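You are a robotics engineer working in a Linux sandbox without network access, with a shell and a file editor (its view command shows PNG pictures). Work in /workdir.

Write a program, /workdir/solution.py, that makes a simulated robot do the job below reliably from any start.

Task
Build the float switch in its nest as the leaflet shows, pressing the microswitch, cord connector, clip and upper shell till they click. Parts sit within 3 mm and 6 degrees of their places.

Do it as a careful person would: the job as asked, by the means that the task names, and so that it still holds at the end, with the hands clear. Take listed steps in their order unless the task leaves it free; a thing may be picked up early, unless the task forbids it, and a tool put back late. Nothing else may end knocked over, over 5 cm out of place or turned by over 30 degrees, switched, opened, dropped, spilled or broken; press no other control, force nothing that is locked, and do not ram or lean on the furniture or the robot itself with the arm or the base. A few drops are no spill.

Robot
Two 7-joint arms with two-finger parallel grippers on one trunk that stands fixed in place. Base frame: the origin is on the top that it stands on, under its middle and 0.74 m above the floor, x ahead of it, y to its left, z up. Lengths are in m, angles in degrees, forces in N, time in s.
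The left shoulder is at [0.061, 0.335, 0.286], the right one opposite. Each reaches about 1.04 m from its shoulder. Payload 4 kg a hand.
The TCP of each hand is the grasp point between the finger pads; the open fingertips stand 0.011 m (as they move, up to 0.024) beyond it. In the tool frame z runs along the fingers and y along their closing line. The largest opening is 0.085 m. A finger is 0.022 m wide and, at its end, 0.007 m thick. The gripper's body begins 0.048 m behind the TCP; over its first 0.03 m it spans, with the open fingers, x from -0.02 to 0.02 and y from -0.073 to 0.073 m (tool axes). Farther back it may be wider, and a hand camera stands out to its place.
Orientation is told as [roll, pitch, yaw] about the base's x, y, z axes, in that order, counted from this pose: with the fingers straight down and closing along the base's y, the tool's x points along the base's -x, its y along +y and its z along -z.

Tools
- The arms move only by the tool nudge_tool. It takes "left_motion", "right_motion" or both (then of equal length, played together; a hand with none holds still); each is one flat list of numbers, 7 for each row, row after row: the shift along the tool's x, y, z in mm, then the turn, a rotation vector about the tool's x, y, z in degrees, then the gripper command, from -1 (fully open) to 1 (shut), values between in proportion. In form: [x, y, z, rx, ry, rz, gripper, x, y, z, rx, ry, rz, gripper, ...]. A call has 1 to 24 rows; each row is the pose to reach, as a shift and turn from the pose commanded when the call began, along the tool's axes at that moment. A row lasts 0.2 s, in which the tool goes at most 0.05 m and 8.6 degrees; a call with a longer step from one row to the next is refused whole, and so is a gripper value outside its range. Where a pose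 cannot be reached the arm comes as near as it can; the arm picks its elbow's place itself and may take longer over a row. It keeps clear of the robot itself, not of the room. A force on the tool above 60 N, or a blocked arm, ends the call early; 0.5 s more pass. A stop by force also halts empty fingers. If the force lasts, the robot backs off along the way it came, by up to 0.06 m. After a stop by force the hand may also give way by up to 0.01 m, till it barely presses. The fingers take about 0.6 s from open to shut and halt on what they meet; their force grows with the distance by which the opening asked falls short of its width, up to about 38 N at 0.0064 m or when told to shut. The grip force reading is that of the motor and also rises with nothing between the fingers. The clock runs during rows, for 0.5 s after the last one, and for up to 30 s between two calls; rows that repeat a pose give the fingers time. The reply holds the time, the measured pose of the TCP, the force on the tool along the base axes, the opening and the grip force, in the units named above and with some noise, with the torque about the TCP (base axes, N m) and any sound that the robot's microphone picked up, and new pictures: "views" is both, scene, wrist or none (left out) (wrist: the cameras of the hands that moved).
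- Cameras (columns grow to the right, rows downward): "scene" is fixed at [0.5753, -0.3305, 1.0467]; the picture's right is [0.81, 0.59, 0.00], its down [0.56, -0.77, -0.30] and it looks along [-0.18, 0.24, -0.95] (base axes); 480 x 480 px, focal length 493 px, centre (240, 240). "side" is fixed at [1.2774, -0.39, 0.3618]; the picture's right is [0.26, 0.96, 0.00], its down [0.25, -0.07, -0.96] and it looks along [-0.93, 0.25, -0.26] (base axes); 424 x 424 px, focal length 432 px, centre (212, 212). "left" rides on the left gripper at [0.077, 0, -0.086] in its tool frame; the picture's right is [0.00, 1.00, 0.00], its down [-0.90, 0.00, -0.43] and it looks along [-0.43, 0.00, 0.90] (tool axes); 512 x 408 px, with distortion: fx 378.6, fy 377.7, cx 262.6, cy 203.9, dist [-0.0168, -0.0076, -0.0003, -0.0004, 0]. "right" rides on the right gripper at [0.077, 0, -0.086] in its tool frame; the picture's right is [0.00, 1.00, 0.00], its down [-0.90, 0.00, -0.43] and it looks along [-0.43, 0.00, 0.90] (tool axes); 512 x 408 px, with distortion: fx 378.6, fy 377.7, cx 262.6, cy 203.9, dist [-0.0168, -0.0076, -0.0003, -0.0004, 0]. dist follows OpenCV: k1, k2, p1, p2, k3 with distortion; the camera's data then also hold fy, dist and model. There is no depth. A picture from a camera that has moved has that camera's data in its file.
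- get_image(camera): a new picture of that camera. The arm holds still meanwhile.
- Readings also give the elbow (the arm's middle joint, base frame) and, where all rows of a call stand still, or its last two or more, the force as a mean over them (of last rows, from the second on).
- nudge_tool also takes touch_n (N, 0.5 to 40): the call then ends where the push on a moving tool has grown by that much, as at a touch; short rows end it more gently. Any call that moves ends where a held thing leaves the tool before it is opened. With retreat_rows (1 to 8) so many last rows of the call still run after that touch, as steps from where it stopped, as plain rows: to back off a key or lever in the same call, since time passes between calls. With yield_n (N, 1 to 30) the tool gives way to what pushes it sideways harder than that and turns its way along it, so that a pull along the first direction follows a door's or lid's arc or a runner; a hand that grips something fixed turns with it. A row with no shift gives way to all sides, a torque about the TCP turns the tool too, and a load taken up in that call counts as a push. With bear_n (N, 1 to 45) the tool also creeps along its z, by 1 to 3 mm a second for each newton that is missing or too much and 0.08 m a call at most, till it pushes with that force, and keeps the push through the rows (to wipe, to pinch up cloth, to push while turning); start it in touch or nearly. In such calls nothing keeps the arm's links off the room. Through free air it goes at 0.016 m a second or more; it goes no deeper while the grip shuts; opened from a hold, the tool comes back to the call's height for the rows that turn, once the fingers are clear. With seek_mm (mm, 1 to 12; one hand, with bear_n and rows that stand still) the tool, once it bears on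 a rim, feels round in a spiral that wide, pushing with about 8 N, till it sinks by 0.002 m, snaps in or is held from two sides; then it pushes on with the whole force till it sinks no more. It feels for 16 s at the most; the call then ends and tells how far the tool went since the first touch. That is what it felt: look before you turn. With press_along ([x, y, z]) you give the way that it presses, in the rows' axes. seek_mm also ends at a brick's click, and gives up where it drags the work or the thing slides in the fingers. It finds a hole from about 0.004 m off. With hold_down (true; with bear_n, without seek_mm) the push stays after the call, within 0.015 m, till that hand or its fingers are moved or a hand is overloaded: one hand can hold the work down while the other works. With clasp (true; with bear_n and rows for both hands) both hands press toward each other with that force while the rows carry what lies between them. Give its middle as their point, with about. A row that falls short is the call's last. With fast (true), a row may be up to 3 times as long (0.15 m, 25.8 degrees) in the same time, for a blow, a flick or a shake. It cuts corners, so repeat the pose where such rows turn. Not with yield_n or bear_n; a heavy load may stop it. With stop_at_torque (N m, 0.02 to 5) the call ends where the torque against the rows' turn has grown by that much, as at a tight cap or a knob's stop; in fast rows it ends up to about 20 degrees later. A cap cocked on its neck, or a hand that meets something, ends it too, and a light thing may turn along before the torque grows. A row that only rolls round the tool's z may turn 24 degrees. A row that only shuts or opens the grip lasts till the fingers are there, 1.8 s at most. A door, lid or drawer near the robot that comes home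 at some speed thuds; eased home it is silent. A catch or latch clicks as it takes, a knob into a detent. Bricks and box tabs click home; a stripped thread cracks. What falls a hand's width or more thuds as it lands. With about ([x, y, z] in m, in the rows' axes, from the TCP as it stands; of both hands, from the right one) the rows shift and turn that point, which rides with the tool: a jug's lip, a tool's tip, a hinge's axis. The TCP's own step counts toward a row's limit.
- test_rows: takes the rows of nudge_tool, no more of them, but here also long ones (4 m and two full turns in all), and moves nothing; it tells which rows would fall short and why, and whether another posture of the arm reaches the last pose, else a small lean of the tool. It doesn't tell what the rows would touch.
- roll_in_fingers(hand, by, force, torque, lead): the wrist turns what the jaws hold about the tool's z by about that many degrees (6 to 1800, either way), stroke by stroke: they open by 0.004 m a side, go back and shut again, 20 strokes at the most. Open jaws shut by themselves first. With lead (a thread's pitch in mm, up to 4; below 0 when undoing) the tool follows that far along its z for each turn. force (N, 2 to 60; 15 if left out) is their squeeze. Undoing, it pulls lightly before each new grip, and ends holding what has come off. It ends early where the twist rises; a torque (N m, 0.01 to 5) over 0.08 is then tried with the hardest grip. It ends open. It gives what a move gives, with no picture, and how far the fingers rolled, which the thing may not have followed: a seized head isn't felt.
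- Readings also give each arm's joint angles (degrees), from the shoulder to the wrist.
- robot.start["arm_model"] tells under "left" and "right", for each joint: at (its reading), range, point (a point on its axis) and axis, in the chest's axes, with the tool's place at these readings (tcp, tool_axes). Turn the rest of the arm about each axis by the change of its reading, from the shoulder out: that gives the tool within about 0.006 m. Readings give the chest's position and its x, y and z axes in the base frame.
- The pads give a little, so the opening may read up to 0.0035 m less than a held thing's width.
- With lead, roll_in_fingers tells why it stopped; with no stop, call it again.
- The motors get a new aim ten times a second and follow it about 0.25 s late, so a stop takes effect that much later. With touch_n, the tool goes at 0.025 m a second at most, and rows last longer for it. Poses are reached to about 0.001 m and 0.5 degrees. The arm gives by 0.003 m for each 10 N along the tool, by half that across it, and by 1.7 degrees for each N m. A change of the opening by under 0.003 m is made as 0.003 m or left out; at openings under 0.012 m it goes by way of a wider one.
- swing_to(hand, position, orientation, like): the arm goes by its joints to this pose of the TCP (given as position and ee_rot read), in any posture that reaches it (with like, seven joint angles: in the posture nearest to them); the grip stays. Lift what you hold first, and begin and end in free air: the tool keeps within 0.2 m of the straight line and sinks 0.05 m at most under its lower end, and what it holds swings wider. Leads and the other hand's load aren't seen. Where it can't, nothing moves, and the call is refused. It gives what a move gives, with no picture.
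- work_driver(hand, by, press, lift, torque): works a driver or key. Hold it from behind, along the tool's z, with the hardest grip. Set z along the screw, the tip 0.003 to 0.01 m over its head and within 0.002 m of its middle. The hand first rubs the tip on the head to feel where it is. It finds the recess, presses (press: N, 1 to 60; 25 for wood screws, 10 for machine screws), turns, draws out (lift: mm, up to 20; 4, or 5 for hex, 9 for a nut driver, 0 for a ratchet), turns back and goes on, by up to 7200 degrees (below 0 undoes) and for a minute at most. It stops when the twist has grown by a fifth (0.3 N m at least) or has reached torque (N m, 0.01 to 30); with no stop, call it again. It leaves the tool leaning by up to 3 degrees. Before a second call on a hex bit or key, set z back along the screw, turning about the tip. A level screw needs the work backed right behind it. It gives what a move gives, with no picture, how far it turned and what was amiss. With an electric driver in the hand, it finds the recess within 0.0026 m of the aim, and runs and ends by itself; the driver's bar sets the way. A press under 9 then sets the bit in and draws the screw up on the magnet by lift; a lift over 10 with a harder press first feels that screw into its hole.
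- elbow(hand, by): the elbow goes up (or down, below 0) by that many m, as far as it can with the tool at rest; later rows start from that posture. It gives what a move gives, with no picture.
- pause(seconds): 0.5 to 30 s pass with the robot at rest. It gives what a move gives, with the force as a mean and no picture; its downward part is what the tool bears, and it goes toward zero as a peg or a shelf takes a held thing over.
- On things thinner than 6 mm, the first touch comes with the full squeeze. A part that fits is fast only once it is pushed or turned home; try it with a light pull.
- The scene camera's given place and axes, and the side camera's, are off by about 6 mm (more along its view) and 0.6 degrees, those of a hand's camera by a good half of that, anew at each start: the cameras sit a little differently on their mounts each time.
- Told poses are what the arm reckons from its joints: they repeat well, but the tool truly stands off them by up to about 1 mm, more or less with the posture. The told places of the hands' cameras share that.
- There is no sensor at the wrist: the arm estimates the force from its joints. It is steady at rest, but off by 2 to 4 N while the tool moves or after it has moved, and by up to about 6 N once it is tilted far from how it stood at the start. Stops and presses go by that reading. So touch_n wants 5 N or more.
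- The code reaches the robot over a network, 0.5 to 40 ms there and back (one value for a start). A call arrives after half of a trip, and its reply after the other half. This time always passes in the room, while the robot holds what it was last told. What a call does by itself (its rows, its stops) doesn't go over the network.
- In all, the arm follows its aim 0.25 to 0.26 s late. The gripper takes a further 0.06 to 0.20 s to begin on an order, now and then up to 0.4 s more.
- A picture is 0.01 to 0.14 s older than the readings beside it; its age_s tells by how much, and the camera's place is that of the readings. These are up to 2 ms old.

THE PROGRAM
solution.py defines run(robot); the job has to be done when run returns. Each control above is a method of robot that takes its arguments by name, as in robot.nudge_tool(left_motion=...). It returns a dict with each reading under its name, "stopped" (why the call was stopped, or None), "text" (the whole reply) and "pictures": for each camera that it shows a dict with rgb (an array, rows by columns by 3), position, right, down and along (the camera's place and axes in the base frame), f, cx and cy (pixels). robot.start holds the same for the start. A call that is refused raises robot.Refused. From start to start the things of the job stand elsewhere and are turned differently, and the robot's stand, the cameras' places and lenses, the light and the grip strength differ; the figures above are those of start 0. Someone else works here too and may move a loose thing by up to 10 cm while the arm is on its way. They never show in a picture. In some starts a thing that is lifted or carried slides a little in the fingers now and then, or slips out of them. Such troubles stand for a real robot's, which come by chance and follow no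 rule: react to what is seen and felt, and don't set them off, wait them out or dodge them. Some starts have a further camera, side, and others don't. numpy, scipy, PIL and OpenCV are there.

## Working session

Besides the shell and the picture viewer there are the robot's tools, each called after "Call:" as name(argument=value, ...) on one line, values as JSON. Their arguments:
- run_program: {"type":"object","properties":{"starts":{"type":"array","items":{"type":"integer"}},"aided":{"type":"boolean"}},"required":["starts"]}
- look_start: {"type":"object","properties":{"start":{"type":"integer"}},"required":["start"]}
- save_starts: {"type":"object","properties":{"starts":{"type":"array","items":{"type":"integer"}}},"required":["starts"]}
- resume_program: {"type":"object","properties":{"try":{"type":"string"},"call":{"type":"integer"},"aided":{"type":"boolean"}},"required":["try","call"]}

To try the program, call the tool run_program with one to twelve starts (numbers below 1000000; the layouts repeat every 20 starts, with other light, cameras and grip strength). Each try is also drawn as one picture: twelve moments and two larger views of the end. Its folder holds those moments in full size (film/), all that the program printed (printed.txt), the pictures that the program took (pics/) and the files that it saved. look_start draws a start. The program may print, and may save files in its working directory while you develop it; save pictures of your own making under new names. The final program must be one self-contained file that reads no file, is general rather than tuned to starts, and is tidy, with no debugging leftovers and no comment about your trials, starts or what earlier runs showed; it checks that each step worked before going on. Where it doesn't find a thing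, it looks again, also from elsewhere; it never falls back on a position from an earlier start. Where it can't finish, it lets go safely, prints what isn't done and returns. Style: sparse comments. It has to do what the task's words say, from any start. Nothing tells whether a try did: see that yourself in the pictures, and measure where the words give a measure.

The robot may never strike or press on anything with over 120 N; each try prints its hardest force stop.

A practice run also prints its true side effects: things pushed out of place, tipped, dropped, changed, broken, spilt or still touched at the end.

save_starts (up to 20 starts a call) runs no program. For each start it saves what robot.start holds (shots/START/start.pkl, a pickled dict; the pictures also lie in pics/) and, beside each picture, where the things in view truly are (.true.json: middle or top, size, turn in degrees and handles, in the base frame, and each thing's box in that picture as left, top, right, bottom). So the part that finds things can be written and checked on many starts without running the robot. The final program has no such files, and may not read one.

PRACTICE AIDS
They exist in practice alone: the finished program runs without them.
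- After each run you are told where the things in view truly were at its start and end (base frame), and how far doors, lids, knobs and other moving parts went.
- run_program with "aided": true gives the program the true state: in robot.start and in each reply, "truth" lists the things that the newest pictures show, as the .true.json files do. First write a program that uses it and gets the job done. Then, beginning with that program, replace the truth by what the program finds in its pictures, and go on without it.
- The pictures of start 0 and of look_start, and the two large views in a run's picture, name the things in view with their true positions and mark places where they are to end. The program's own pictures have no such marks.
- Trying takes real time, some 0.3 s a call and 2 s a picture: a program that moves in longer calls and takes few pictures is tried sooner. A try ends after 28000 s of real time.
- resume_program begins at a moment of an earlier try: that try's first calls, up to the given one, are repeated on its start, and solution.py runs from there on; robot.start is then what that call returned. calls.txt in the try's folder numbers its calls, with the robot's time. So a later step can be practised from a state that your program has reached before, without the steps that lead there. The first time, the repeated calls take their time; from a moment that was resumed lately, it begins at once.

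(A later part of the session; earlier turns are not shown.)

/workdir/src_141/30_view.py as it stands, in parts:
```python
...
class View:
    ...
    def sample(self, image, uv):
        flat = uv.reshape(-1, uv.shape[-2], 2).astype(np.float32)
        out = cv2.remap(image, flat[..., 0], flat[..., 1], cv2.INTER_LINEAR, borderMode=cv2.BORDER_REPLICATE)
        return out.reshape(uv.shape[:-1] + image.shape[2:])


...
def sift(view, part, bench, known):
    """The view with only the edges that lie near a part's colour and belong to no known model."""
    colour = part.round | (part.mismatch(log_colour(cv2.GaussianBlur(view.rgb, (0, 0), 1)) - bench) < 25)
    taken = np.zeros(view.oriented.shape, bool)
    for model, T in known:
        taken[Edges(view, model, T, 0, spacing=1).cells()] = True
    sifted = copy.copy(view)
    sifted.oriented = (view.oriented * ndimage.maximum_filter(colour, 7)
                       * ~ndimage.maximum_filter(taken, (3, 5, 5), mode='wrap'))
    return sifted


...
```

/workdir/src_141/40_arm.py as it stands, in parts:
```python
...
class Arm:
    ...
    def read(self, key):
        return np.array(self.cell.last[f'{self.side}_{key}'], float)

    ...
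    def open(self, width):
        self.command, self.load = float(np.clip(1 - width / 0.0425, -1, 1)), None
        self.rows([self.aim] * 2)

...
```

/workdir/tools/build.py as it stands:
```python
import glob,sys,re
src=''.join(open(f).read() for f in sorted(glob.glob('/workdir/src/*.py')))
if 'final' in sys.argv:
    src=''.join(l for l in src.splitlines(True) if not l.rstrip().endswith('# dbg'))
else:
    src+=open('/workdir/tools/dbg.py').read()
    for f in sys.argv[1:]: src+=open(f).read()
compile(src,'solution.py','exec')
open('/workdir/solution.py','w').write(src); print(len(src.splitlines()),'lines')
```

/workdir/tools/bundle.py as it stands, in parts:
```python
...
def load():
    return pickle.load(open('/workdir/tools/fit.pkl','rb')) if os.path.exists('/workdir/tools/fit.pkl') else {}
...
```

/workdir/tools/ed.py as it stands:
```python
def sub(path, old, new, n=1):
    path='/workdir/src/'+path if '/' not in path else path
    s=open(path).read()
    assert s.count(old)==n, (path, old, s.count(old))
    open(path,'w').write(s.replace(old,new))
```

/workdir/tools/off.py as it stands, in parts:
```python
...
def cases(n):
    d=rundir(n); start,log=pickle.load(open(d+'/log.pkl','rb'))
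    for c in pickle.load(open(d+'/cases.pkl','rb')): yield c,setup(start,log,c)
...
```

```bash
cd /workdir && cat src/40_arm.py src/35_chart.py
```

```text
# ---------------------------------------------------------------- arms

def hand_spheres(opening):
    """Spheres (x, y, z, radius in the tool frame) that cover the gripper and its cameras."""
    half = opening / 2
    rows = [(0, 0, -0.125, 0.045), (0, 0, -0.08, 0.043), (0.077, 0, -0.092, 0.028), (0.05, 0, -0.12, 0.025),
            (0.05, 0.025, -0.165, 0.032), (0.05, -0.025, -0.165, 0.032), (-0.05, 0, -0.11, 0.028)]
    for s in (-1, 1):
        rows += [(0, s * (half + 0.005), 0.005, 0.013), (0, s * (half + 0.012), -0.02, 0.017),
                 (0, s * (half * 0.5 + 0.033), -0.055, 0.022)]
    return np.array(rows)


HAND_POINTS = np.vstack([sphere[:3] + sphere[3] * unit(np.array(list(itertools.product((-1, 0, 1), repeat=3))))
                         for sphere in hand_spheres(0)[:7]])
MAST = np.array([(0, 0, 0.03, 0.06), (0.055, 0, 0.09, 0.04), (-0.08, 0, 0.1, 0.05)]
                + [(-0.005 - 0.2 * z, 0, z, 0.035) for z in np.arange(0.1, 0.7, 0.04)])
HEAD = np.array([(-0.1, 0, 0.72, 0.11)])
MARGIN = 0.008


def gap(a, b):
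    """Least distance between two sets of spheres."""
    return (np.linalg.norm(a[:, None, :3] - b[None, :, :3], axis=2) - a[:, None, 3] - b[None, :, 3]).min()


class Chain:
    """Kinematics of one arm in the base frame."""

    def __init__(self, start, side):
        m = start['arm_model'][side]
        chest = frame(np.array(start['chest axes'], float).T, start['chest position'])
        self.mirror = 1 if side == 'right' else -1
        self.at = np.array(m['at'], float)
        self.low, self.high = np.array(m['range'], float).T
        self.point = apply(chest, m['point'])
        self.axis = unit(np.array(m['axis'], float) @ chest[:3, :3].T)
        self.tool = chest @ frame(Rotation.from_matrix(np.array(m['tool_axes']).T).as_matrix(), m['tcp'])
        self.K = np.array([np.cross(np.eye(3), a) for a in self.axis])
        self.K2 = self.K @ self.K
        self.foot = self.point[0, :2]

    def forward(self, q):
        a = np.radians(q - self.at)[:, None, None]
        steps = np.eye(3) + np.sin(a) * self.K + (1 - np.cos(a)) * self.K2
        R, t = np.eye(3), np.zeros(3)
        pts, axes = np.empty((7, 3)), np.empty((7, 3))
        for i in range(7):
            pts[i], axes[i] = R @ self.point[i] + t, R @ self.axis[i]
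            R = R @ steps[i]
            t = pts[i] - R @ self.point[i]
        return frame(R, t) @ self.tool, pts, axes

    def solve(self, T, swivel=0.0, seed=None):
        """Elbow-up joint angles for a tool pose, with the third joint at swivel; None if out of reach."""
        wrist = T[:3, 3] - 0.3095 * T[:3, 2]
        out = wrist - [*self.foot, self.point[1, 2]]
        span = np.linalg.norm(out)
        if not 0.247 < span < 0.728:
            return None
        if seed is None:
            j1 = self.mirror * math.degrees(math.atan2(out[1], out[0]))
            j4 = 180 - math.degrees(math.acos((0.2758 - span ** 2) / 0.2645))
            j2 = math.degrees(math.acos(out[2] / span) - math.acos((0.0783 + span ** 2) / (0.8416 * span)))
            j7 = wrap(self.mirror * heading(T) - j1)
            seed = [j1, j2, 0, j4, 0, 180 - j2 - j4, j7]
        q = np.array(seed, float)
        free = np.arange(7) != 2
        for _ in range(60):
            q[2] += np.clip(swivel - q[2], -10, 10)
            now, pts, axes = self.forward(q)
            e = np.r_[T[:3, 3] - now[:3, 3], 0.3 * np.radians(rotvec(T @ inv(now)))]
            if np.linalg.norm(e) < 1e-4 and q[2] == swivel:
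                q[6] = wrap(q[6])
                return q if self.within(q) else None
            J = np.vstack([np.cross(axes, now[:3, 3] - pts).T, 0.3 * axes.T])[:, free]
            dq = J.T @ np.linalg.solve(J @ J.T + 2e-5 * np.eye(6), e)
            q[free] += np.degrees(dq * min(1, 0.3 / np.abs(dq).max()))
        return None

    def within(self, q):
        """Whether a posture keeps off the joints' limits and off a straight wrist, where the elbow swings about."""
        margin = np.array([5, 5, 5, 1, 5, 3, 8])
        return bool(np.all(q > self.low + margin) and np.all(q < self.high - margin) and q[5] > 15)

    def spheres(self, q, opening=0.085):
        """Spheres over the base, the links and the hand, and the tool's pose."""
        T, pts, _ = self.forward(q)
        base = np.array([(*self.foot, z, 0.055) for z in np.arange(0.03, 0.32, 0.045)])
        links = [np.c_[np.linspace(pts[a], pts[b], n)[1:], np.full(n - 1, r)]
                 for a, b, n, r in ((1, 3, 9, 0.058), (3, 5, 8, 0.053), (5, 6, 5, 0.046))]
        hand = hand_spheres(opening)
        hand[:, :3] = apply(T, hand[:, :3])
        return base, np.vstack(links), hand, T


class Arm:
    """One arm: its readings, its camera, straight moves of the tool and planned swings."""

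    def __init__(self, cell, side):
        self.cell, self.side = cell, side
        self.chain = Chain(cell.robot.start, side)
        self.command, self.load = -1.0, None
        self.mount, self.calibrated = np.eye(4), False
        self.offset, self.stray, self.gaps, self.lift = np.zeros(3), np.eye(4), [], 0.0
        self.aim = self.pose
        self.register(cell.robot.start['pictures'][side])

    def read(self, key):
        return np.array(self.cell.last[f'{self.side}_{key}'], float)

    @property
    def pose(self):
        return shift(*self.read('position') - self.offset) @ turn(*self.read('ee_rot')) @ DOWN

    @property
    def joints(self):
        return self.read('joint angles')

    @property
    def width(self):
        return float(self.read('width'))

    @property
    def other(self):
        return next(a for a in self.cell.arms if a is not self)

    def register(self, picture):
        """Splits what the told TCP and the told camera disagree by into an offset in the room and one on the hand."""
        tool = told_pose(picture) @ inv(CAMERA)
        self.gaps.append(np.c_[np.eye(3), tool[:3, :3], self.read('position') - tool[:3, 3]])
        # While the hand points down, the two can't be told apart in height; the one in the room is small.
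        height = np.clip(np.array(self.gaps)[:, 2, 6].mean(), -0.0003, 0.0012)
        prior = np.diag([0.15, 0.15, 10, 0.3, 0.3, 0.1]) @ np.c_[np.eye(6), [0, 0, height, 0, 0, 0]]
        rows = np.vstack([prior, *self.gaps])
        offset, on_hand = np.split(np.linalg.lstsq(rows[:, :6], rows[:, 6], rcond=None)[0], 2)
        offset = offset - self.lift * UP
        self.aim = shift(*self.offset - offset) @ self.aim
        self.offset, self.stray = offset, inv(CAMERA) @ shift(*on_hand) @ CAMERA

    def correct(self, by):
        """From now on the hand is taken to stand higher by so much."""
        self.lift, self.offset, self.aim = self.lift + by, self.offset - by * UP, shift(z=by) @ self.aim

    def look(self):
        picture = self.cell.robot.get_image(camera=self.side)['pictures'][self.side]
        self.register(picture)
        return View(picture, self)

    def calibrate(self):
        """Finds how the camera sits on the hand from its pictures of the finger pads."""
        found = []
        for width in (0.07, 0.055, 0.04, 0.025, 0.06, 0.045, 0.03):
            self.open(width)
            view, pads = self.look(), pad_model(self.width)
            view.fingers = view.fingers[:0]
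            hits = matches(view, pads, [view.tool @ shift(z=z * MM) for z in range(-27, 28, 3)], 0.016, level=False)
            T, share = best_of(fit([view], pads, T, (5, 5, 5, 0.35, 0.35, 0.35), view.tool,
                                   spreads=(4, 3, 2, 1.3, 1, 0.8, 0.8)) for _, T in ranked(hits)[:3])
            mount = inv(CAMERA) @ inv(T) @ view.pose
            note('mount', self.side, mount[:3, 3] / MM, rotvec(mount), share)  # dbg
            if share > 0.45:
                found.append(np.r_[mount[:3, 3], np.radians(rotvec(mount))])
            if len(found) == 4:
                self.mount, self.calibrated = twist(np.median(found, axis=0)), True
                return
        raise Trouble(f'the {self.side} camera does not show its fingers')

    def check(self):
        stopped = self.cell.last['stopped']
        halted = stopped and 'as was asked' not in stopped
        if halted:
            self.aim = self.pose
        if self.load and self.width < max(self.load.width - 0.005, 0.002):
            part, self.load = self.load.part, None
            part.lose(apply(self.pose, (0, 0, 0.02)))
            raise Trouble(f'the {part.name} slipped out of the fingers')
        if halted:
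            raise Trouble(stopped)

    def arrive(self):
        """In free air the commanded pose, which rows count from, is near the measured one."""
        off = inv(self.aim) @ self.pose
        if np.linalg.norm(off[:3, 3]) > 0.0018 or np.linalg.norm(rotvec(off)) > 0.9:
            note('NOTE resync', pose_text(off))  # dbg
            self.aim = self.pose

    def rows(self, poses, **options):
        """Plays poses of the tool; tells whether it ran to the end rather than stopping at a touch."""
        steps = [inv(self.aim) @ T for T in poses]
        flat = [float(v) for D in steps for v in (*D[:3, 3] / MM, *rotvec(D), self.command)]
        stopped = self.cell.call('nudge_tool', **{f'{self.side}_motion': flat}, **options)['stopped']
        passed = [self.aim] + self.through(poses, 0.0001) if stopped else poses[-1:]
        here = self.pose[:3, 3]
        self.aim = min(passed, key=lambda T: np.linalg.norm(T[:3, 3] - here))
        self.check()
        return not stopped

    def through(self, poses, pace):
        """Poses at most a pace apart that lead from the commanded one through some others."""
        steps = []
        for a, b in zip([self.aim, *poses], poses):
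            D = inv(a) @ b
            v = np.r_[D[:3, 3], np.radians(rotvec(D))]
            n = max(1, math.ceil(np.linalg.norm(v[:3]) / pace), math.ceil(np.linalg.norm(v[3:]) / 0.1))
            steps += [a @ twist(v * i / n) for i in range(1, n + 1)]
        return steps

    def play(self, poses, pace, **options):
        steps = self.through(poses, pace) + [poses[-1]]
        return all(self.rows(steps[i:i + 24], **options) for i in range(0, len(steps), 24))

    def rise(self, by, pace=0.02):
        self.play([shift(z=by) @ self.aim], pace)
        self.arrive()

    def rise_clear(self):
        """Takes the fingers and what they hold above everything on the bench."""
        pts = [finger_points(self.width)]
        if self.load:
            pts.append(apply(self.load.pose, self.load.part.model.vertices))
        short = self.cell.headroom() - apply(self.pose, np.vstack(pts))[:, 2].min()
        if short > 0.004:
            self.rise(short)

    def approach(self, T):
        """Goes to a pose through what should be free air."""
        if not self.play([T], 0.005, touch_n=9):
            raise Trouble(f'the {self.side} hand met something on its way')
        self.arrive()

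    def feel(self, *poses):
        """Goes slowly through some poses and stops at a touch; tells whether it got to the end."""
        return self.play(poses, 0.001, touch_n=7)

    def fingertips_at(self, point):
        """The pose, headed as now, in which the shut fingers point straight down at a point and touch it."""
        return shift(*point + tip_reach(0) * UP) @ turn(z=heading(self.pose @ DOWN)) @ DOWN

    def open(self, width):
        self.command, self.load = float(np.clip(1 - width / 0.0425, -1, 1)), None
        self.rows([self.aim] * 2)

    def clearance(self, q, opening=0.085, others=None):
        """Least distance of the arm in a posture from the room, the mast and the other arm."""
        base, links, hand, _ = self.chain.spheres(q, opening)
        body = np.vstack([links, hand])
        others = self.other.joints if others is None else others
        fixed = np.vstack([MAST, HEAD, *self.other.chain.spheres(others)[:3]])
        return min(gap(body, fixed), gap(hand, base), self.cell.room_gap(body))

    def path_clear(self, a, b, floor, opening, need):
        n = max(2, int(np.abs(b - a)[:6].max() / 3), int(abs(b[6] - a[6]) / 12))
        for q in np.linspace(a, b, n + 1)[1:]:
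            if self.chain.forward(q)[0][2, 3] < floor or self.clearance(q, opening) < need:
                return False
        return True

    def level_path(self, a, b):
        """Postures between two others that keep the tool's height as on a straight line."""
        za, zb = (self.chain.forward(q)[0][2, 3] for q in (a, b))
        mid = (a + b) / 2
        T = self.chain.forward(mid)[0]
        sag = T[2, 3] - (za + zb) / 2
        if abs(sag) < 0.006 + 0.15 * abs(za - zb) or max(abs(a[2]), abs(b[2])) > 50:
            return [b]
        q = self.chain.solve(shift(z=-sag) @ T, mid[2], mid)
        return [b] if q is None else self.level_path(a, q) + self.level_path(q, b)

    def route(self, goal, opening):
        start = self.joints
        ends = [self.chain.forward(q)[0] for q in (start, goal)]
        floor = min(T[2, 3] for T in ends) - 0.012
        need = min(0.012, self.clearance(start, opening) - 0.003, self.clearance(goal, opening) - 0.003)

        def through(vias):
            path = [start]
            for q in [*vias, goal]:
                path += self.level_path(path[-1], q)
            ok = all(self.path_clear(a, b, floor, opening, need) for a, b in zip(path, path[1:]))
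            return path[1:] if ok else None

        path = through([])
        if path:
            return path
        rng = np.random.default_rng(0)
        for draw in range(400):
            spread = 0.04 + draw * 0.0008
            vias = []
            for share in ([rng.uniform(0.2, 0.8)] if draw % 3 == 0 else [rng.uniform(0, 0.3), rng.uniform(0.7, 1)]):
                q = start + share * (goal - start)
                p = self.chain.forward(q)[0][:3, 3] + rng.normal(size=3) * spread * [1, 1, 0]
                p[2] = max(p[2], floor + 0.012) + max(0, rng.normal() * (spread - 0.06))
                via = self.chain.solve(shift(*p) @ DOWN @ turn(z=180), float(np.clip(q[2], -40, 40)))
                if via is None:
                    via = self.chain.solve(shift(*p) @ DOWN @ turn(z=90), float(np.clip(q[2], -40, 40)))
                if via is not None:
                    via[6] = (start[6] if share < 0.3 else goal[6]) if len(vias) or share < 0.3 else q[6]
                    vias.append(via)
            if vias and all(self.clearance(q, opening) > need for q in vias):
                path = through(vias)
                if path:
                    return path
        raise Trouble(f'no free way for the {self.side} arm')

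    def swing(self, q, splits=2):
        """Goes to a posture by the joints; where that is refused, in two halves."""
        T = self.chain.forward(q)[0]
        rpy = Rotation.from_matrix((T @ DOWN)[:3, :3]).as_euler('xyz', degrees=True)
        try:
            self.cell.call('swing_to', hand=self.side, position=(T[:3, 3] + self.offset).tolist(),
                           orientation=rpy.tolist(), like=q.tolist())
        except self.cell.robot.Refused:
            if not splits:
                raise
            self.swing((self.joints + q) / 2, splits - 1)
            return self.swing(q, splits - 1)
        self.aim = T
        self.arrive()
        self.check()

    def posture(self, poses, opening, margin, others):
        """Joint angles for the first pose, with an elbow that suits all of the poses, and a cost."""
        cost = None
        for swivel in (0, 20, -20, 40, -40):
            qs = []
            for T in poses:
                q = self.chain.solve(T, swivel, qs[-1] if qs else None)
                if q is None or (qs and abs(q[6] - qs[-1][6]) > 90):
                    break
                qs.append(q)
            else:
                room = min(self.clearance(q, opening, others) for q in qs)
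                if room > margin:
                    return qs[0], abs(swivel) / 40 + max(0, 0.04 - room) / 0.02
                cost = math.inf
        return None, cost

    def rests(self):
        """Folded postures that hold the hand high."""
        turns = (30, 60, 5) if self.side == 'left' else (-55, -20, 10)
        return [np.array([j1, -6, 0, 66, 0, 108, np.clip(self.joints[6], -150, 150)]) for j1 in turns]

    def go(self, goal):
        if np.abs(goal - self.joints).max() > 1.5:
            self.rise_clear()
            for q in self.route(goal, max(self.width, 0.03)):
                self.swing(q)

    def park(self):
        if self.pose[2, 3] < 0.5:
            self.go(next((q for q in self.rests() if self.clearance(q) > 0.02), self.rests()[0]))


class Chart:
    """A picture laid flat on the bench, as brightness, redness and blueness relative to the bench's own."""
    CELL = 0.002

    def __init__(self, view, spheres, faces=()):
        corners = view.ground(oblong(0, view.size[0], 0, view.size[1]))[:, :2]
        self.origin = np.clip(corners.min(0), (-0.25, -0.9), (1.0, 0.6))
        far = np.clip(corners.max(0), self.origin + 0.05, (1.1, 0.7))
        x, y = np.meshgrid(*(np.arange(a, b, self.CELL) for a, b in zip(self.origin, far)))
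        pts = np.dstack([x, y, np.full(x.shape, 0.009)])
        uv = view.project(pts.reshape(-1, 3)).reshape(*x.shape, 2)
        self.known = view.inside(uv, 2) & (view.sample(view.covered(spheres, faces), uv) == 0)
        coarse = self.CELL * view.f[0] / max(view.pose[2, 3], 0.05)
        rgb = cv2.GaussianBlur(view.rgb, (0, 0), 0.45 * coarse) if coarse > 1.5 else view.rgb
        colour = log_colour(view.sample(rgb, uv))
        bench = bench_colour(colour[self.known])
        plain = self.known & (np.linalg.norm((colour - bench) * [0.08, 1, 1], axis=2) < 0.05)
        self.colour = colour - bench - self.mean(colour - bench, plain, 0.018, 0.02)
        self.odd = np.clip(np.linalg.norm(self.colour * [0.25, 1, 1], axis=2) / 0.05 - 1, 0, 1)
        self.pts, self.bench = pts, bench

    def mean(self, image, where, size, floor=1e-3):
        w = where.astype(np.float32)
        total, weight = (cv2.GaussianBlur(m, (0, 0), size / self.CELL) for m in (image * w[..., None], w))
        return total / (weight + floor)[..., None]

    def band(self, image, inner, outer):
        """The mean of an image over a ring round each cell, and how much of that ring is in sight."""
        n = int(outer / self.CELL) + 1
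        r = np.hypot(*np.mgrid[-n:n + 1, -n:n + 1]) * self.CELL
        kernel = ((r >= inner) & (r <= outer)).astype(np.float32)
        w = self.known.astype(np.float32)[..., None]
        sums = cv2.filter2D(np.dstack([np.atleast_3d(image) * w, w]), -1, kernel / kernel.sum(),
                            borderType=cv2.BORDER_CONSTANT)
        return sums[..., :-1] / (sums[..., -1:] + 1e-3), sums[..., -1]

    def mismatch(self, part, spot):
        """How far the colour at a spot is from a part's."""
        near = self.known & (np.linalg.norm(self.pts[..., :2] - spot[:2], axis=2) < part.core)
        return float(part.mismatch(self.colour[near].mean(0))) if near.any() else math.inf

    def spots(self, part):
        """Places that look like a part, as (misfit, position), the likeliest first."""
        core, seen = self.band(self.colour, 0, part.core)
        around, seen_around = self.band(self.odd, part.radius + 0.004, part.radius + 0.01)
        misfit = part.mismatch(core) + (4 * around[..., 0]) ** 2 + 6 * (1 - seen) + 2 * (1 - seen_around)
        misfit = cv2.GaussianBlur(np.where(seen > 0.3, misfit, 50).astype(np.float32), (0, 0), 0.6)
        lowest = (misfit == ndimage.minimum_filter(misfit, int(2 * part.radius / self.CELL) + 7)) & (misfit < 16)
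        found = []
        for row, column in zip(*np.nonzero(lowest)):
            n = int(part.radius / self.CELL)
            near = np.s_[max(row - n, 0):row + n + 1, max(column - n, 0):column + n + 1]
            w = np.exp((misfit[row, column] - misfit[near]) / 3)
            found.append((float(misfit[row, column]), np.tensordot(w, self.pts[near]) / w.sum() * [1, 1, 0]))
        return sorted(found, key=lambda spot: spot[0])

    def pattern(self, image, patches, yaws, allowed=lambda pts, yaw: True):
        """Where weighted polygons (mm) best match an image: a pose and a score."""
        image = cv2.blur((image * self.known).astype(np.float32), (2, 2))[::2, ::2]
        pts, cell = self.pts[::2, ::2], 2 * self.CELL / MM
        n = int(max(np.linalg.norm(p, axis=1).max() for p, _ in patches) / cell) + 1
        best = (np.eye(4), -1.0)
        for yaw in yaws:
            kernel = np.zeros((4 * (2 * n + 1),) * 2, np.float32)
            for polygon, weight in patches:
                corners = 4 * (polygon @ turn(z=yaw)[:2, :2].T / cell + n) + 1.5
                cv2.fillPoly(kernel, [np.round(corners).astype(np.int32)], weight)
            kernel = cv2.resize(kernel, (2 * n + 1,) * 2, interpolation=cv2.INTER_AREA)
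            score = cv2.filter2D(image, -1, kernel / np.abs(kernel).sum(), borderType=cv2.BORDER_CONSTANT)
            score = score * allowed(pts, yaw)
            if score.max() > best[1]:
                x, y, _ = pts.reshape(-1, 3)[score.argmax()]
                best = (shift(x, y) @ turn(z=yaw), float(score.max()))
        return best

    def nest(self):
        bright = np.clip(self.colour[..., 0] / 0.12 - 1.2, -1, 1)
        patches = [(oblong(-92, 102, -62, 62), -1), (oblong(-80, 90, -50, 50), 1), (egg(SHELL, 7), -2), (egg(SHELL), 0)]
        T, _ = self.pattern(bright, patches, range(0, 360, 8))
        return self.pattern(bright, patches, heading(T) + np.r_[-6:7:2, 174:187:2])

    def leaflet(self, nest):
        """The middle of the leaflet's foot, with +y toward its back. Paper is bright and has dark marks on it."""
        blank = cv2.morphologyEx(self.colour, cv2.MORPH_CLOSE, np.ones((5, 5)))
        marks = self.mean(np.clip((blank - self.colour) / 0.1 - 0.5, 0, 1), self.known & (blank[..., 0] > 0.25), 0.025)
        paper = np.clip(np.minimum(self.colour / 0.12 - 0.2, marks / 0.025)[..., 0], 0, 2)
        patches = [(oblong(-230, 230, -25, 15), -1), (oblong(-210, 210, 0, 15), 1.7)]

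        def faces_nest(pts, yaw):
            across, depth = np.moveaxis((pts - nest[:3, 3]) @ turn(z=yaw)[:3, :2], 2, 0)
            return (0.06 < depth) & (depth < 0.45) & (np.abs(across) < 0.35)

        T, _ = self.pattern(paper, patches, range(0, 360, 4), faces_nest)
        return self.pattern(paper, patches, heading(T) + np.arange(-3, 4), faces_nest)
```

```bash
cd /workdir && cp -r src src_142pre && time python3 tools/cases.py 141_start395:14,15,16,17,18,19,20 042_start108:26,27 042_start63:21 141_start391:50 141_start397:33 042_start69:10,11,12 042_start85:10,11,12 141_start395:9,10,11 141_start396:26,27,28 141_start393:13 079_start183:0 106_start161:0 042_start108:29 042_start63:23 q 2>&1 | tee /tmp/base.txt
```

```text
141_start395:14 clip visible z38 BAD err [-14.8  -8.9  -6.4] lean 0/68 yaw -45/134 7s
141_start395:15 clip visible z35 None 36s
141_start395:16 clip visible z35 None 40s
141_start395:17 clip visible z35 None 47s
141_start395:18 clip visible z35 None 45s
141_start395:19 clip visible z35 None 40s
141_start395:20 clip visible z35 None 39s
042_start108:26 clip visible z39 None 46s
042_start108:27 clip visible z39 OK  err [-0.2  0.7 -0.8] lean 8/8 yaw 1/1 51s
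042_start63:21 clip visible z39 OK  err [ 0.5 -1.3 -0.5] lean 9/8 yaw -8/-7 36s
141_start391:50 clip visible z34 OK  err [ 1.2 -0.2 -1.8] lean 18/19 yaw -12/-12 35s
141_start397:33 clip visible z26 OK  err [-0.3 -0.2 -1.4] lean 35/35 yaw 6/-173 27s
042_start69:10 striker visible z27 None 12s
042_start69:11 striker visible z27 None 13s
042_start69:12 striker visible z27 None 12s
042_start85:10 striker visible z23 None 11s
042_start85:11 striker visible z23 None 10s
042_start85:12 striker visible z23 None 10s
141_start395:9 striker visible z38 BAD err [  1.3  -3.1 -15.1] lean 86/0 yaw -160/-56 9s
141_start395:10 striker visible z38 None 10s
141_start395:11 striker visible z38 OK  err [-0.6  1.  -1.1] lean 0/0 yaw -57/-56 6s
141_start396:26 striker visible z25 None 12s
141_start396:27 striker visible z25 BAD err [13.7 -1.2  1.9] lean 14/0 yaw 1/-1 11s
141_start396:28 striker visible z25 None 12s
141_start393:13 striker visible z28 OK  err [-0.6 -0.4 -0.9] lean 58/56 yaw -165/-167 6s
079_start183:0 striker visible z25 OK  err [ 0.1 -0.5  1.1] lean 7/0 yaw -2/0 8s
106_start161:0 striker visible z32 BAD err [-4.6  4.7 -9.3] lean 68/138 yaw 165/-49 11s
042_start108:29 upper shell visible z36 OK  err [ 3.9  0.4 -4. ] lean 16/8 yaw 1/1 41s
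042_start63:23 upper shell visible z38 OK  err [ 0.8 -0.1  1. ] lean 7/8 yaw 6/6 35s
real	5m41.257s
user	11m8.800s
sys	0m1.831s
```

```bash
cd /workdir && python3 - <<'E'
exec(open('tools/ed.py').read())
sub('30_view.py',"""    for model, T in known:
        taken""","""    for model, T in known * (not part.vivid):
        taken""")
E
time python3 tools/cases.py 141_start395:14,15,16,17,18,19,20 042_start108:26,27 042_start63:21 141_start391:50 141_start397:33 042_start69:10,11,12 042_start85:10,11,12 141_start395:9,10,11 141_start396:26,27,28 141_start393:13 079_start183:0 106_start161:0 042_start108:29 042_start63:23 q 2>&1 | tee /tmp/new.txt
```

```text
141_start395:14 clip visible z38 BAD err [-14.8  -8.9  -6.4] lean 0/68 yaw -45/134 5s
141_start395:15 clip visible z35 OK  err [ 0.5 -0.9 -1.9] lean 36/37 yaw -51/130 29s
141_start395:16 clip visible z35 OK  err [ 0.5  0.5 -1.4] lean 36/37 yaw -49/130 16s
141_start395:17 clip visible z35 OK  err [-0.2  1.1 -1.7] lean 37/37 yaw -51/130 17s
141_start395:18 clip visible z35 OK  err [-0.2  0.8 -1.7] lean 38/37 yaw 130/130 17s
141_start395:19 clip visible z35 OK  err [-0.   0.9 -1.8] lean 35/37 yaw 130/130 18s
141_start395:20 clip visible z35 OK  err [ 0.   0.8 -2. ] lean 37/37 yaw -50/130 16s
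042_start108:26 clip visible z39 None 30s
042_start108:27 clip visible z39 OK  err [-0.2  0.7 -0.8] lean 8/8 yaw 1/1 32s
042_start63:21 clip visible z39 OK  err [ 0.1 -1.1  0.6] lean 10/8 yaw 172/-7 27s
141_start391:50 clip visible z34 OK  err [ 1.5  0.1 -1.1] lean 19/19 yaw -12/-12 15s
141_start397:33 clip visible z26 None 23s
042_start69:10 striker visible z27 OK  err [-0.   0.3 -1.4] lean 89/90 yaw 92/92 11s
042_start69:11 striker visible z27 OK  err [-0.3 -0.2 -0.1] lean 90/90 yaw 92/92 12s
042_start69:12 striker visible z27 None 11s
042_start85:10 striker visible z23 None 10s
042_start85:11 striker visible z23 OK  err [-0.9  0.7 -2.4] lean 90/90 yaw -133/-39 10s
042_start85:12 striker visible z23 OK  err [-0.8  0.8 -2. ] lean 89/90 yaw -107/-39 10s
141_start395:9 striker visible z38 OK  err [-0.7 -0.8 -2.5] lean 2/0 yaw -56/-56 6s
141_start395:10 striker visible z38 OK  err [-0.1 -0.7 -2.7] lean 0/0 yaw -57/-56 5s
141_start395:11 striker visible z38 OK  err [-0.5  1.1 -1.1] lean 1/0 yaw -57/-56 6s
141_start396:26 striker visible z25 OK  err [ 0.7 -0.4 -1.3] lean 3/0 yaw -1/-1 7s
141_start396:27 striker visible z25 OK  err [ 0.5 -1.6 -1.4] lean 1/0 yaw -1/-1 7s
141_start396:28 striker visible z25 OK  err [ 0.  -1.3 -1. ] lean 2/0 yaw 2/3 7s
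141_start393:13 striker visible z28 OK  err [-0.7 -0.4 -0.7] lean 57/56 yaw -166/-167 6s
079_start183:0 striker visible z25 OK  err [ 0.7 -0.8  0.5] lean 6/0 yaw 2/0 7s
106_start161:0 striker visible z32 OK  err [-0.4  1.3 -2.2] lean 44/138 yaw -48/-49 11s
042_start108:29 upper shell visible z36 OK  err [ 3.9  0.4 -4. ] lean 16/8 yaw 1/1 32s
042_start63:23 upper shell visible z38 OK  err [ 1.3 -0.1 -0.2] lean 14/8 yaw 6/6 28s
real	3m40.663s
user	7m11.130s
sys	0m1.249s
```

```bash
cd /workdir && python3 - <<'E'
exec(open('tools/ed.py').read())
sub('30_view.py',"""    for model, T in known * (not part.vivid):
        taken""","""    for model, T in [] if part.vivid else known:
        taken""")
sub('30_view.py','''"""The view with only the edges that lie near a part's colour and belong to no known model."""''','''"""The view with only the edges that lie near a part's colour and, if that is dull, belong to no known model."""''')
E
ls runs | sed 's/_.*//' | uniq -c | tail -30; ls runs/*/cases.pkl | wc -l; python3 - <<'E'
import pickle,glob,collections
n=collections.Counter(); L=collections.defaultdict(list)
for f in sorted(glob.glob('/workdir/runs/*/cases.pkl')):
    try: cs=pickle.load(open(f,'rb'))
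    except Exception as e: print(f,e); continue
    for k,c in enumerate(cs):
        name=c.get('part') if isinstance(c.get('part'),str) else c.get('name')
        n[name]+=1
print(n); print(cs[0].keys() if cs else None)
E
cat tools/off.py | head -60
```

```text
      1 112
      1 113
      1 114
      1 115
      1 116
      1 117
      1 118
      1 119
     12 120
      1 121
      2 122
     12 123
      6 124
     10 125
     12 126
     12 127
     12 128
     12 129
      2 130
      6 131
     12 132
     12 133
      1 134
      1 135
      1 136
      1 137
      8 138
      6 139
      4 140
      8 141
321
Counter({'microswitch': 423, 'steel ball': 302, 'ball cage': 208, 'cord connector': 176, 'striker': 137, 'lower shell': 121, 'upper shell': 107, 'clip': 73})
dict_keys(['part', 'first', 'nest', 'leaflet', 'side', 'parts', 'built', 'mount', 'second', 'found', 'truth'])
# offline harness for the astray cases of a run
import sys,pickle,glob,time,os
sys.path.insert(0,'/workdir/tools')
from mont import mont
src=''.join(open(f).read() for f in sorted(glob.glob('/workdir/'+os.environ.get('SRC','src')+'/*.py')))
exec(compile(src,'src','exec'))
exec('def draw'+open('/workdir/tools/lib.py').read().split('def draw')[1])
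np.set_printoptions(precision=3,suppress=True,linewidth=170)
def note(*a): print('     ',*[round(float(x),3) if isinstance(x,(float,np.floating)) else x for x in a]) if VERBOSE else None
VERBOSE=True
def pose_text(T): return '(%.1f %.1f %.1f | %.1f %.1f %.1f)' % (*T[:3, 3] * 1000, *Rotation.from_matrix(T[:3, :3]).as_euler('xyz', degrees=True))
def truth_world(p): return ''
def truth_text(c,p): return ''
def trace(*a): pass
class Rob:
    class Refused(Exception): pass
def rundir(n): return glob.glob('/workdir/runs/%s*'%n)[0]
def setup(start,log,case):
    r=Rob(); r.start=start; r.log=[]; b=Builder(r); cell=b.cell
    cell.nest,cell.leaflet=case['nest'],case['leaflet']; cell.surveyed=cell.nest
    for p in cell.parts: p.pose,p.spot=case['parts'][p.name]
    cell.built=[p for n in case['built'] for p in cell.parts if p.name==n]
    arm=next(a for a in cell.arms if a.side==case['side']); arm.mount=case['mount']
    def view(i):
        cell.last=next(o for _,_,o in log[i::-1] if 'left_width' in o)
        return View(log[i][2]['pictures'][arm.side],arm)
    second=view(case['second']); first=view(case['first'])
    cell.look_at=lambda *a,**k: second
    return b,cell,next(p for p in cell.parts if p.name==case['part']),first,second
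def cases(n):
    d=rundir(n); start,log=pickle.load(open(d+'/log.pkl','rb'))
    for c in pickle.load(open(d+'/cases.pkl','rb')): yield c,setup(start,log,c)
def sheet(ims,path='/workdir/view/a.png',n=4,size=300):
    ims=[cv2.resize(i,(size,size),interpolation=cv2.INTER_AREA) for i in ims]
    while len(ims)%n: ims.append(np.zeros((size,size,3),np.uint8))
    cv2.imwrite(path,np.vstack([np.hstack(ims[i:i+n]) for i in range(0,len(ims),n)]))
class FakeArm:
    def __init__(s,p): s.width,s.mount,s.side,s.stray,s.cell,s.lift=p['width'],p['mount'],p['side'],np.eye(4),None,0.0
def mkview(p): return View(p['pic'],FakeArm(p))
def dataset(name): return pickle.load(open('/workdir/view/set_%s.pkl'%name.replace(' ','_'),'rb'))
PARTS={p.name:p for p in leaflet_parts()}
```

```bash
cd /workdir && python3 - <<'E' > /tmp/jobs.txt
import pickle,glob,collections,random,numpy as np
L=collections.defaultdict(list)
for f in sorted(glob.glob('/workdir/runs/*/cases.pkl')):
    run=f.split('/')[-2]
    if int(run[:3])<36: continue
    for k,c in enumerate(pickle.load(open(f,'rb'))):
        if c['part'] in ('striker','clip','upper shell','lower shell') and c['second']>c['first'] and c['truth']:
            d=np.linalg.norm(np.array(c['truth']['centre'])[:2]-c['nest'][:2,3])
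            if d<0.12: L[c['part']].append((run,k))
random.seed(1)
out=[]
import sys
for n,m in (('striker',26),('clip',10),('upper shell',8),('lower shell',6)):
    print(n,len(L[n]),file=sys.stderr)
    out+=random.sample(L[n],min(m,len(L[n])))
print(' '.join('%s:%d'%x for x in out))
E
(SRC=src_142pre python3 tools/cases.py $(cat /tmp/jobs.txt) q > /tmp/base2.txt 2>&1; python3 tools/cases.py $(cat /tmp/jobs.txt) q > /tmp/new2.txt 2>&1; paste -d'\n' /tmp/base2.txt /tmp/new2.txt)
```

```text
Still running in the background as job /tmp/bash_jobs.1000/5b5f529d40ae (pid 32738).striker 58
clip 21
upper shell 3
lower shell 5
```

```bash
cat /tmp/bash_jobs.1000/5b5f529d40ae/stdout; for f in /tmp/base2.txt /tmp/new2.txt; do echo $f $(grep -c OK $f) $(grep -c BAD $f) $(grep -c None $f); done
```

```text
042_start69:14 striker visible z27 None 12s
042_start69:14 striker visible z27 None 11s
141_start390:9 striker visible z8 OK  err [ 1.9 -0.5 -0.4] lean 90/90 yaw -29/30 4s
141_start390:9 striker visible z8 OK  err [ 1.9 -0.5 -0.4] lean 90/90 yaw -29/30 3s
141_start397:28 striker visible z7 OK  err [-0.  -0.  -1.3] lean 90/90 yaw -74/-74 3s
141_start397:28 striker visible z7 OK  err [-0.  -0.  -1.3] lean 90/90 yaw -74/-74 3s
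141_start396:32 striker visible z25 OK  err [ 0.2 -1.3 -1.6] lean 0/0 yaw -24/-23 7s
141_start396:32 striker visible z25 BAD err [-10.    3.6   9.5] lean 80/0 yaw 40/-23 10s
141_start396:29 striker visible z25 OK  err [-0.3  0.9  0.1] lean 3/0 yaw -26/-23 7s
141_start396:29 striker visible z25 OK  err [-0.3  0.7 -0.6] lean 1/0 yaw -23/-23 7s
042_start69:10 striker visible z27 None 11s
042_start69:10 striker visible z27 OK  err [-0.   0.3 -1.4] lean 89/90 yaw 92/92 11s
042_start85:10 striker visible z23 None 11s
042_start85:10 striker visible z23 None 11s
042_start69:13 striker visible z27 None 12s
042_start69:13 striker visible z27 None 11s
104_start213:5 striker visible z10 OK  err [ 0.   1.4 -0.6] lean 0/0 yaw 78/77 3s
104_start213:5 striker visible z10 OK  err [ 0.   1.4 -0.6] lean 0/0 yaw 78/77 3s
141_start397:27 striker visible z7 OK  err [ 0.3 -0.2 -1.2] lean 90/90 yaw -75/-76 4s
141_start397:27 striker visible z7 OK  err [ 0.3 -0.2 -1.2] lean 90/90 yaw -75/-76 3s
042_start85:22 striker visible z23 None 11s
042_start85:22 striker visible z23 OK  err [-0.8  0.9 -2. ] lean 89/90 yaw -30/-39 11s
104_start204:5 striker visible z10 OK  err [-0.3  0.  -0.8] lean 0/0 yaw -122/-122 3s
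104_start204:5 striker visible z10 OK  err [-0.3  0.  -0.8] lean 0/0 yaw -122/-122 2s
141_start393:14 striker visible z7 OK  err [-0.2  0.3 -1.1] lean 90/90 yaw -179/-179 3s
141_start393:14 striker visible z7 OK  err [-0.2  0.3 -1.1] lean 90/90 yaw -179/-179 3s
042_start85:18 striker visible z23 None 10s
042_start85:18 striker visible z23 OK  err [-1.   1.  -1.9] lean 87/90 yaw -67/-39 10s
042_start69:19 striker visible z27 None 12s
042_start69:19 striker visible z27 OK  err [-0.6  0.3 -1.3] lean 90/90 yaw 92/92 11s
042_start69:12 striker visible z27 None 12s
042_start69:12 striker visible z27 None 11s
141_start396:30 striker visible z25 None 11s
141_start396:30 striker visible z25 BAD err [-8.6  0.5  1.7] lean 67/0 yaw 89/-23 10s
042_start63:17 striker visible z29 None 10s
042_start63:17 striker visible z29 None 10s
141_start395:11 striker visible z38 OK  err [-0.6  1.  -1.1] lean 0/0 yaw -57/-56 7s
141_start395:11 striker visible z38 OK  err [-0.5  1.1 -1.1] lean 1/0 yaw -57/-56 6s
042_start85:21 striker visible z23 None 11s
042_start85:21 striker visible z23 OK  err [-0.5  1.  -1.3] lean 90/90 yaw -169/-39 11s
042_start108:24 striker visible z25 OK  err [-0.7 -0.6 -0.3] lean 0/0 yaw 0/0 2s
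042_start108:24 striker visible z25 OK  err [-0.7 -0.6 -0.3] lean 0/0 yaw 0/0 1s
141_start396:28 striker visible z25 None 12s
141_start396:28 striker visible z25 OK  err [ 0.  -1.3 -1. ] lean 2/0 yaw 2/3 7s
042_start85:11 striker visible z23 None 11s
042_start85:11 striker visible z23 OK  err [-0.9  0.7 -2.4] lean 90/90 yaw -133/-39 11s
042_start69:20 striker visible z27 None 12s
042_start69:20 striker visible z27 OK  err [-0.3  0.5 -1.4] lean 89/90 yaw 93/92 12s
141_start395:9 striker visible z38 BAD err [  1.3  -3.1 -15.1] lean 86/0 yaw -160/-56 10s
141_start395:9 striker visible z38 OK  err [-0.7 -0.8 -2.5] lean 2/0 yaw -56/-56 7s
042_start85:14 striker visible z23 None 10s
042_start85:14 striker visible z23 None 11s
042_start108:26 clip visible z39 None 41s
042_start108:26 clip visible z39 None 29s
141_start397:34 clip visible z8 OK  err [-1.  -0.6 -0.7] lean 0/0 yaw 180/0 24s
141_start397:34 clip visible z8 OK  err [-1.  -0.6 -0.7] lean 0/0 yaw 180/0 5s
141_start397:33 clip visible z26 OK  err [-0.3 -0.2 -1.4] lean 35/35 yaw 6/-173 31s
141_start397:33 clip visible z26 None 31s
141_start395:26 clip visible z35 None 35s
141_start395:26 clip visible z35 OK  err [ 0.2  1.  -1.1] lean 37/37 yaw -50/130 20s
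141_start396:37 clip visible z8 OK  err [ 0.2 -1.1 -0.8] lean 0/0 yaw 90/-90 21s
141_start396:37 clip visible z8 OK  err [ 0.2 -1.1 -0.8] lean 0/0 yaw 90/-90 7s
141_start395:21 clip visible z35 None 44s
141_start395:21 clip visible z35 OK  err [-0.1  0.7 -2.2] lean 38/37 yaw -50/130 22s
141_start395:19 clip visible z35 None 42s
141_start395:19 clip visible z35 OK  err [-0.   0.9 -1.8] lean 35/37 yaw 130/130 22s
141_start391:50 clip visible z34 OK  err [ 1.2 -0.2 -1.8] lean 18/19 yaw -12/-12 38s
141_start391:50 clip visible z34 OK  err [ 1.5  0.1 -1.1] lean 19/19 yaw -12/-12 21s
141_start395:15 clip visible z35 None 31s
141_start395:15 clip visible z35 OK  err [ 0.5 -0.9 -1.9] lean 36/37 yaw -51/130 29s
141_start395:20 clip visible z35 None 47s
141_start395:20 clip visible z35 OK  err [ 0.   0.8 -2. ] lean 37/37 yaw -50/130 18s
042_start108:29 upper shell visible z36 OK  err [ 3.9  0.4 -4. ] lean 16/8 yaw 1/1 41s
042_start108:29 upper shell visible z36 OK  err [ 3.9  0.4 -4. ] lean 16/8 yaw 1/1 40s
104_start204:7 upper shell visible z14 OK  err [-0.4 -1.2  0.1] lean 0/0 yaw -93/-93 38s
104_start204:7 upper shell visible z14 OK  err [-0.4 -1.2  0.1] lean 0/0 yaw -93/-93 11s
042_start63:23 upper shell visible z38 OK  err [ 0.8 -0.1  1. ] lean 7/8 yaw 6/6 50s
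042_start63:23 upper shell visible z38 OK  err [ 1.3 -0.1 -0.2] lean 14/8 yaw 6/6 48s
042_start85:0 lower shell visible z21 OK  err [-1.2 -1.1 -0.2] lean 10/10 yaw -48/-48 34s
042_start85:0 lower shell visible z21 OK  err [-1.2 -1.1 -0.2] lean 10/10 yaw -48/-48 39s
042_start63:0 lower shell visible z19 OK  err [ 1.9  1.6 -0.8] lean 4/4 yaw 5/5 39s
042_start63:0 lower shell visible z19 OK  err [ 1.9  1.6 -0.8] lean 4/4 yaw 5/5 26s
105_start215:0 lower shell visible z9 OK  err [ 0.2 -0.3 -0.4] lean 0/0 yaw 129/129 20s
105_start215:0 lower shell visible z9 OK  err [ 0.2 -0.3 -0.4] lean 0/0 yaw 129/129 12s
042_start108:0 lower shell visible z17 OK  err [-0.1  0.1 -1.2] lean 0/0 yaw -0/0 1s
042_start108:0 lower shell visible z17 OK  err [-0.1  0.1 -1.2] lean 0/0 yaw -0/0 1s
042_start69:0 lower shell visible z19 OK  err [-0.5  0.3 -1.1] lean 7/6 yaw -3/-3 12s
042_start69:0 lower shell visible z19 OK  err [-0.6  0.3 -1. ] lean 6/6 yaw -3/-3 11s
/tmp/base2.txt 22 1 21
/tmp/new2.txt 34 2 8
```

```bash
cd /workdir && python3 tools/build.py final && rm -rf __pycache__ src_142pre && cp -r src src_142 && cp solution.py view/final_142.py; grep -nE "dbg|note\(|truth|trace\(|VERBOSE|pickle|pose_text" solution.py; awk 'length>120{print FILENAME": "FNR}' solution.py; python3 -m pyflakes solution.py 2>&1 | head
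```

```text
2025 lines
python3.13: No module named pyflakes
```

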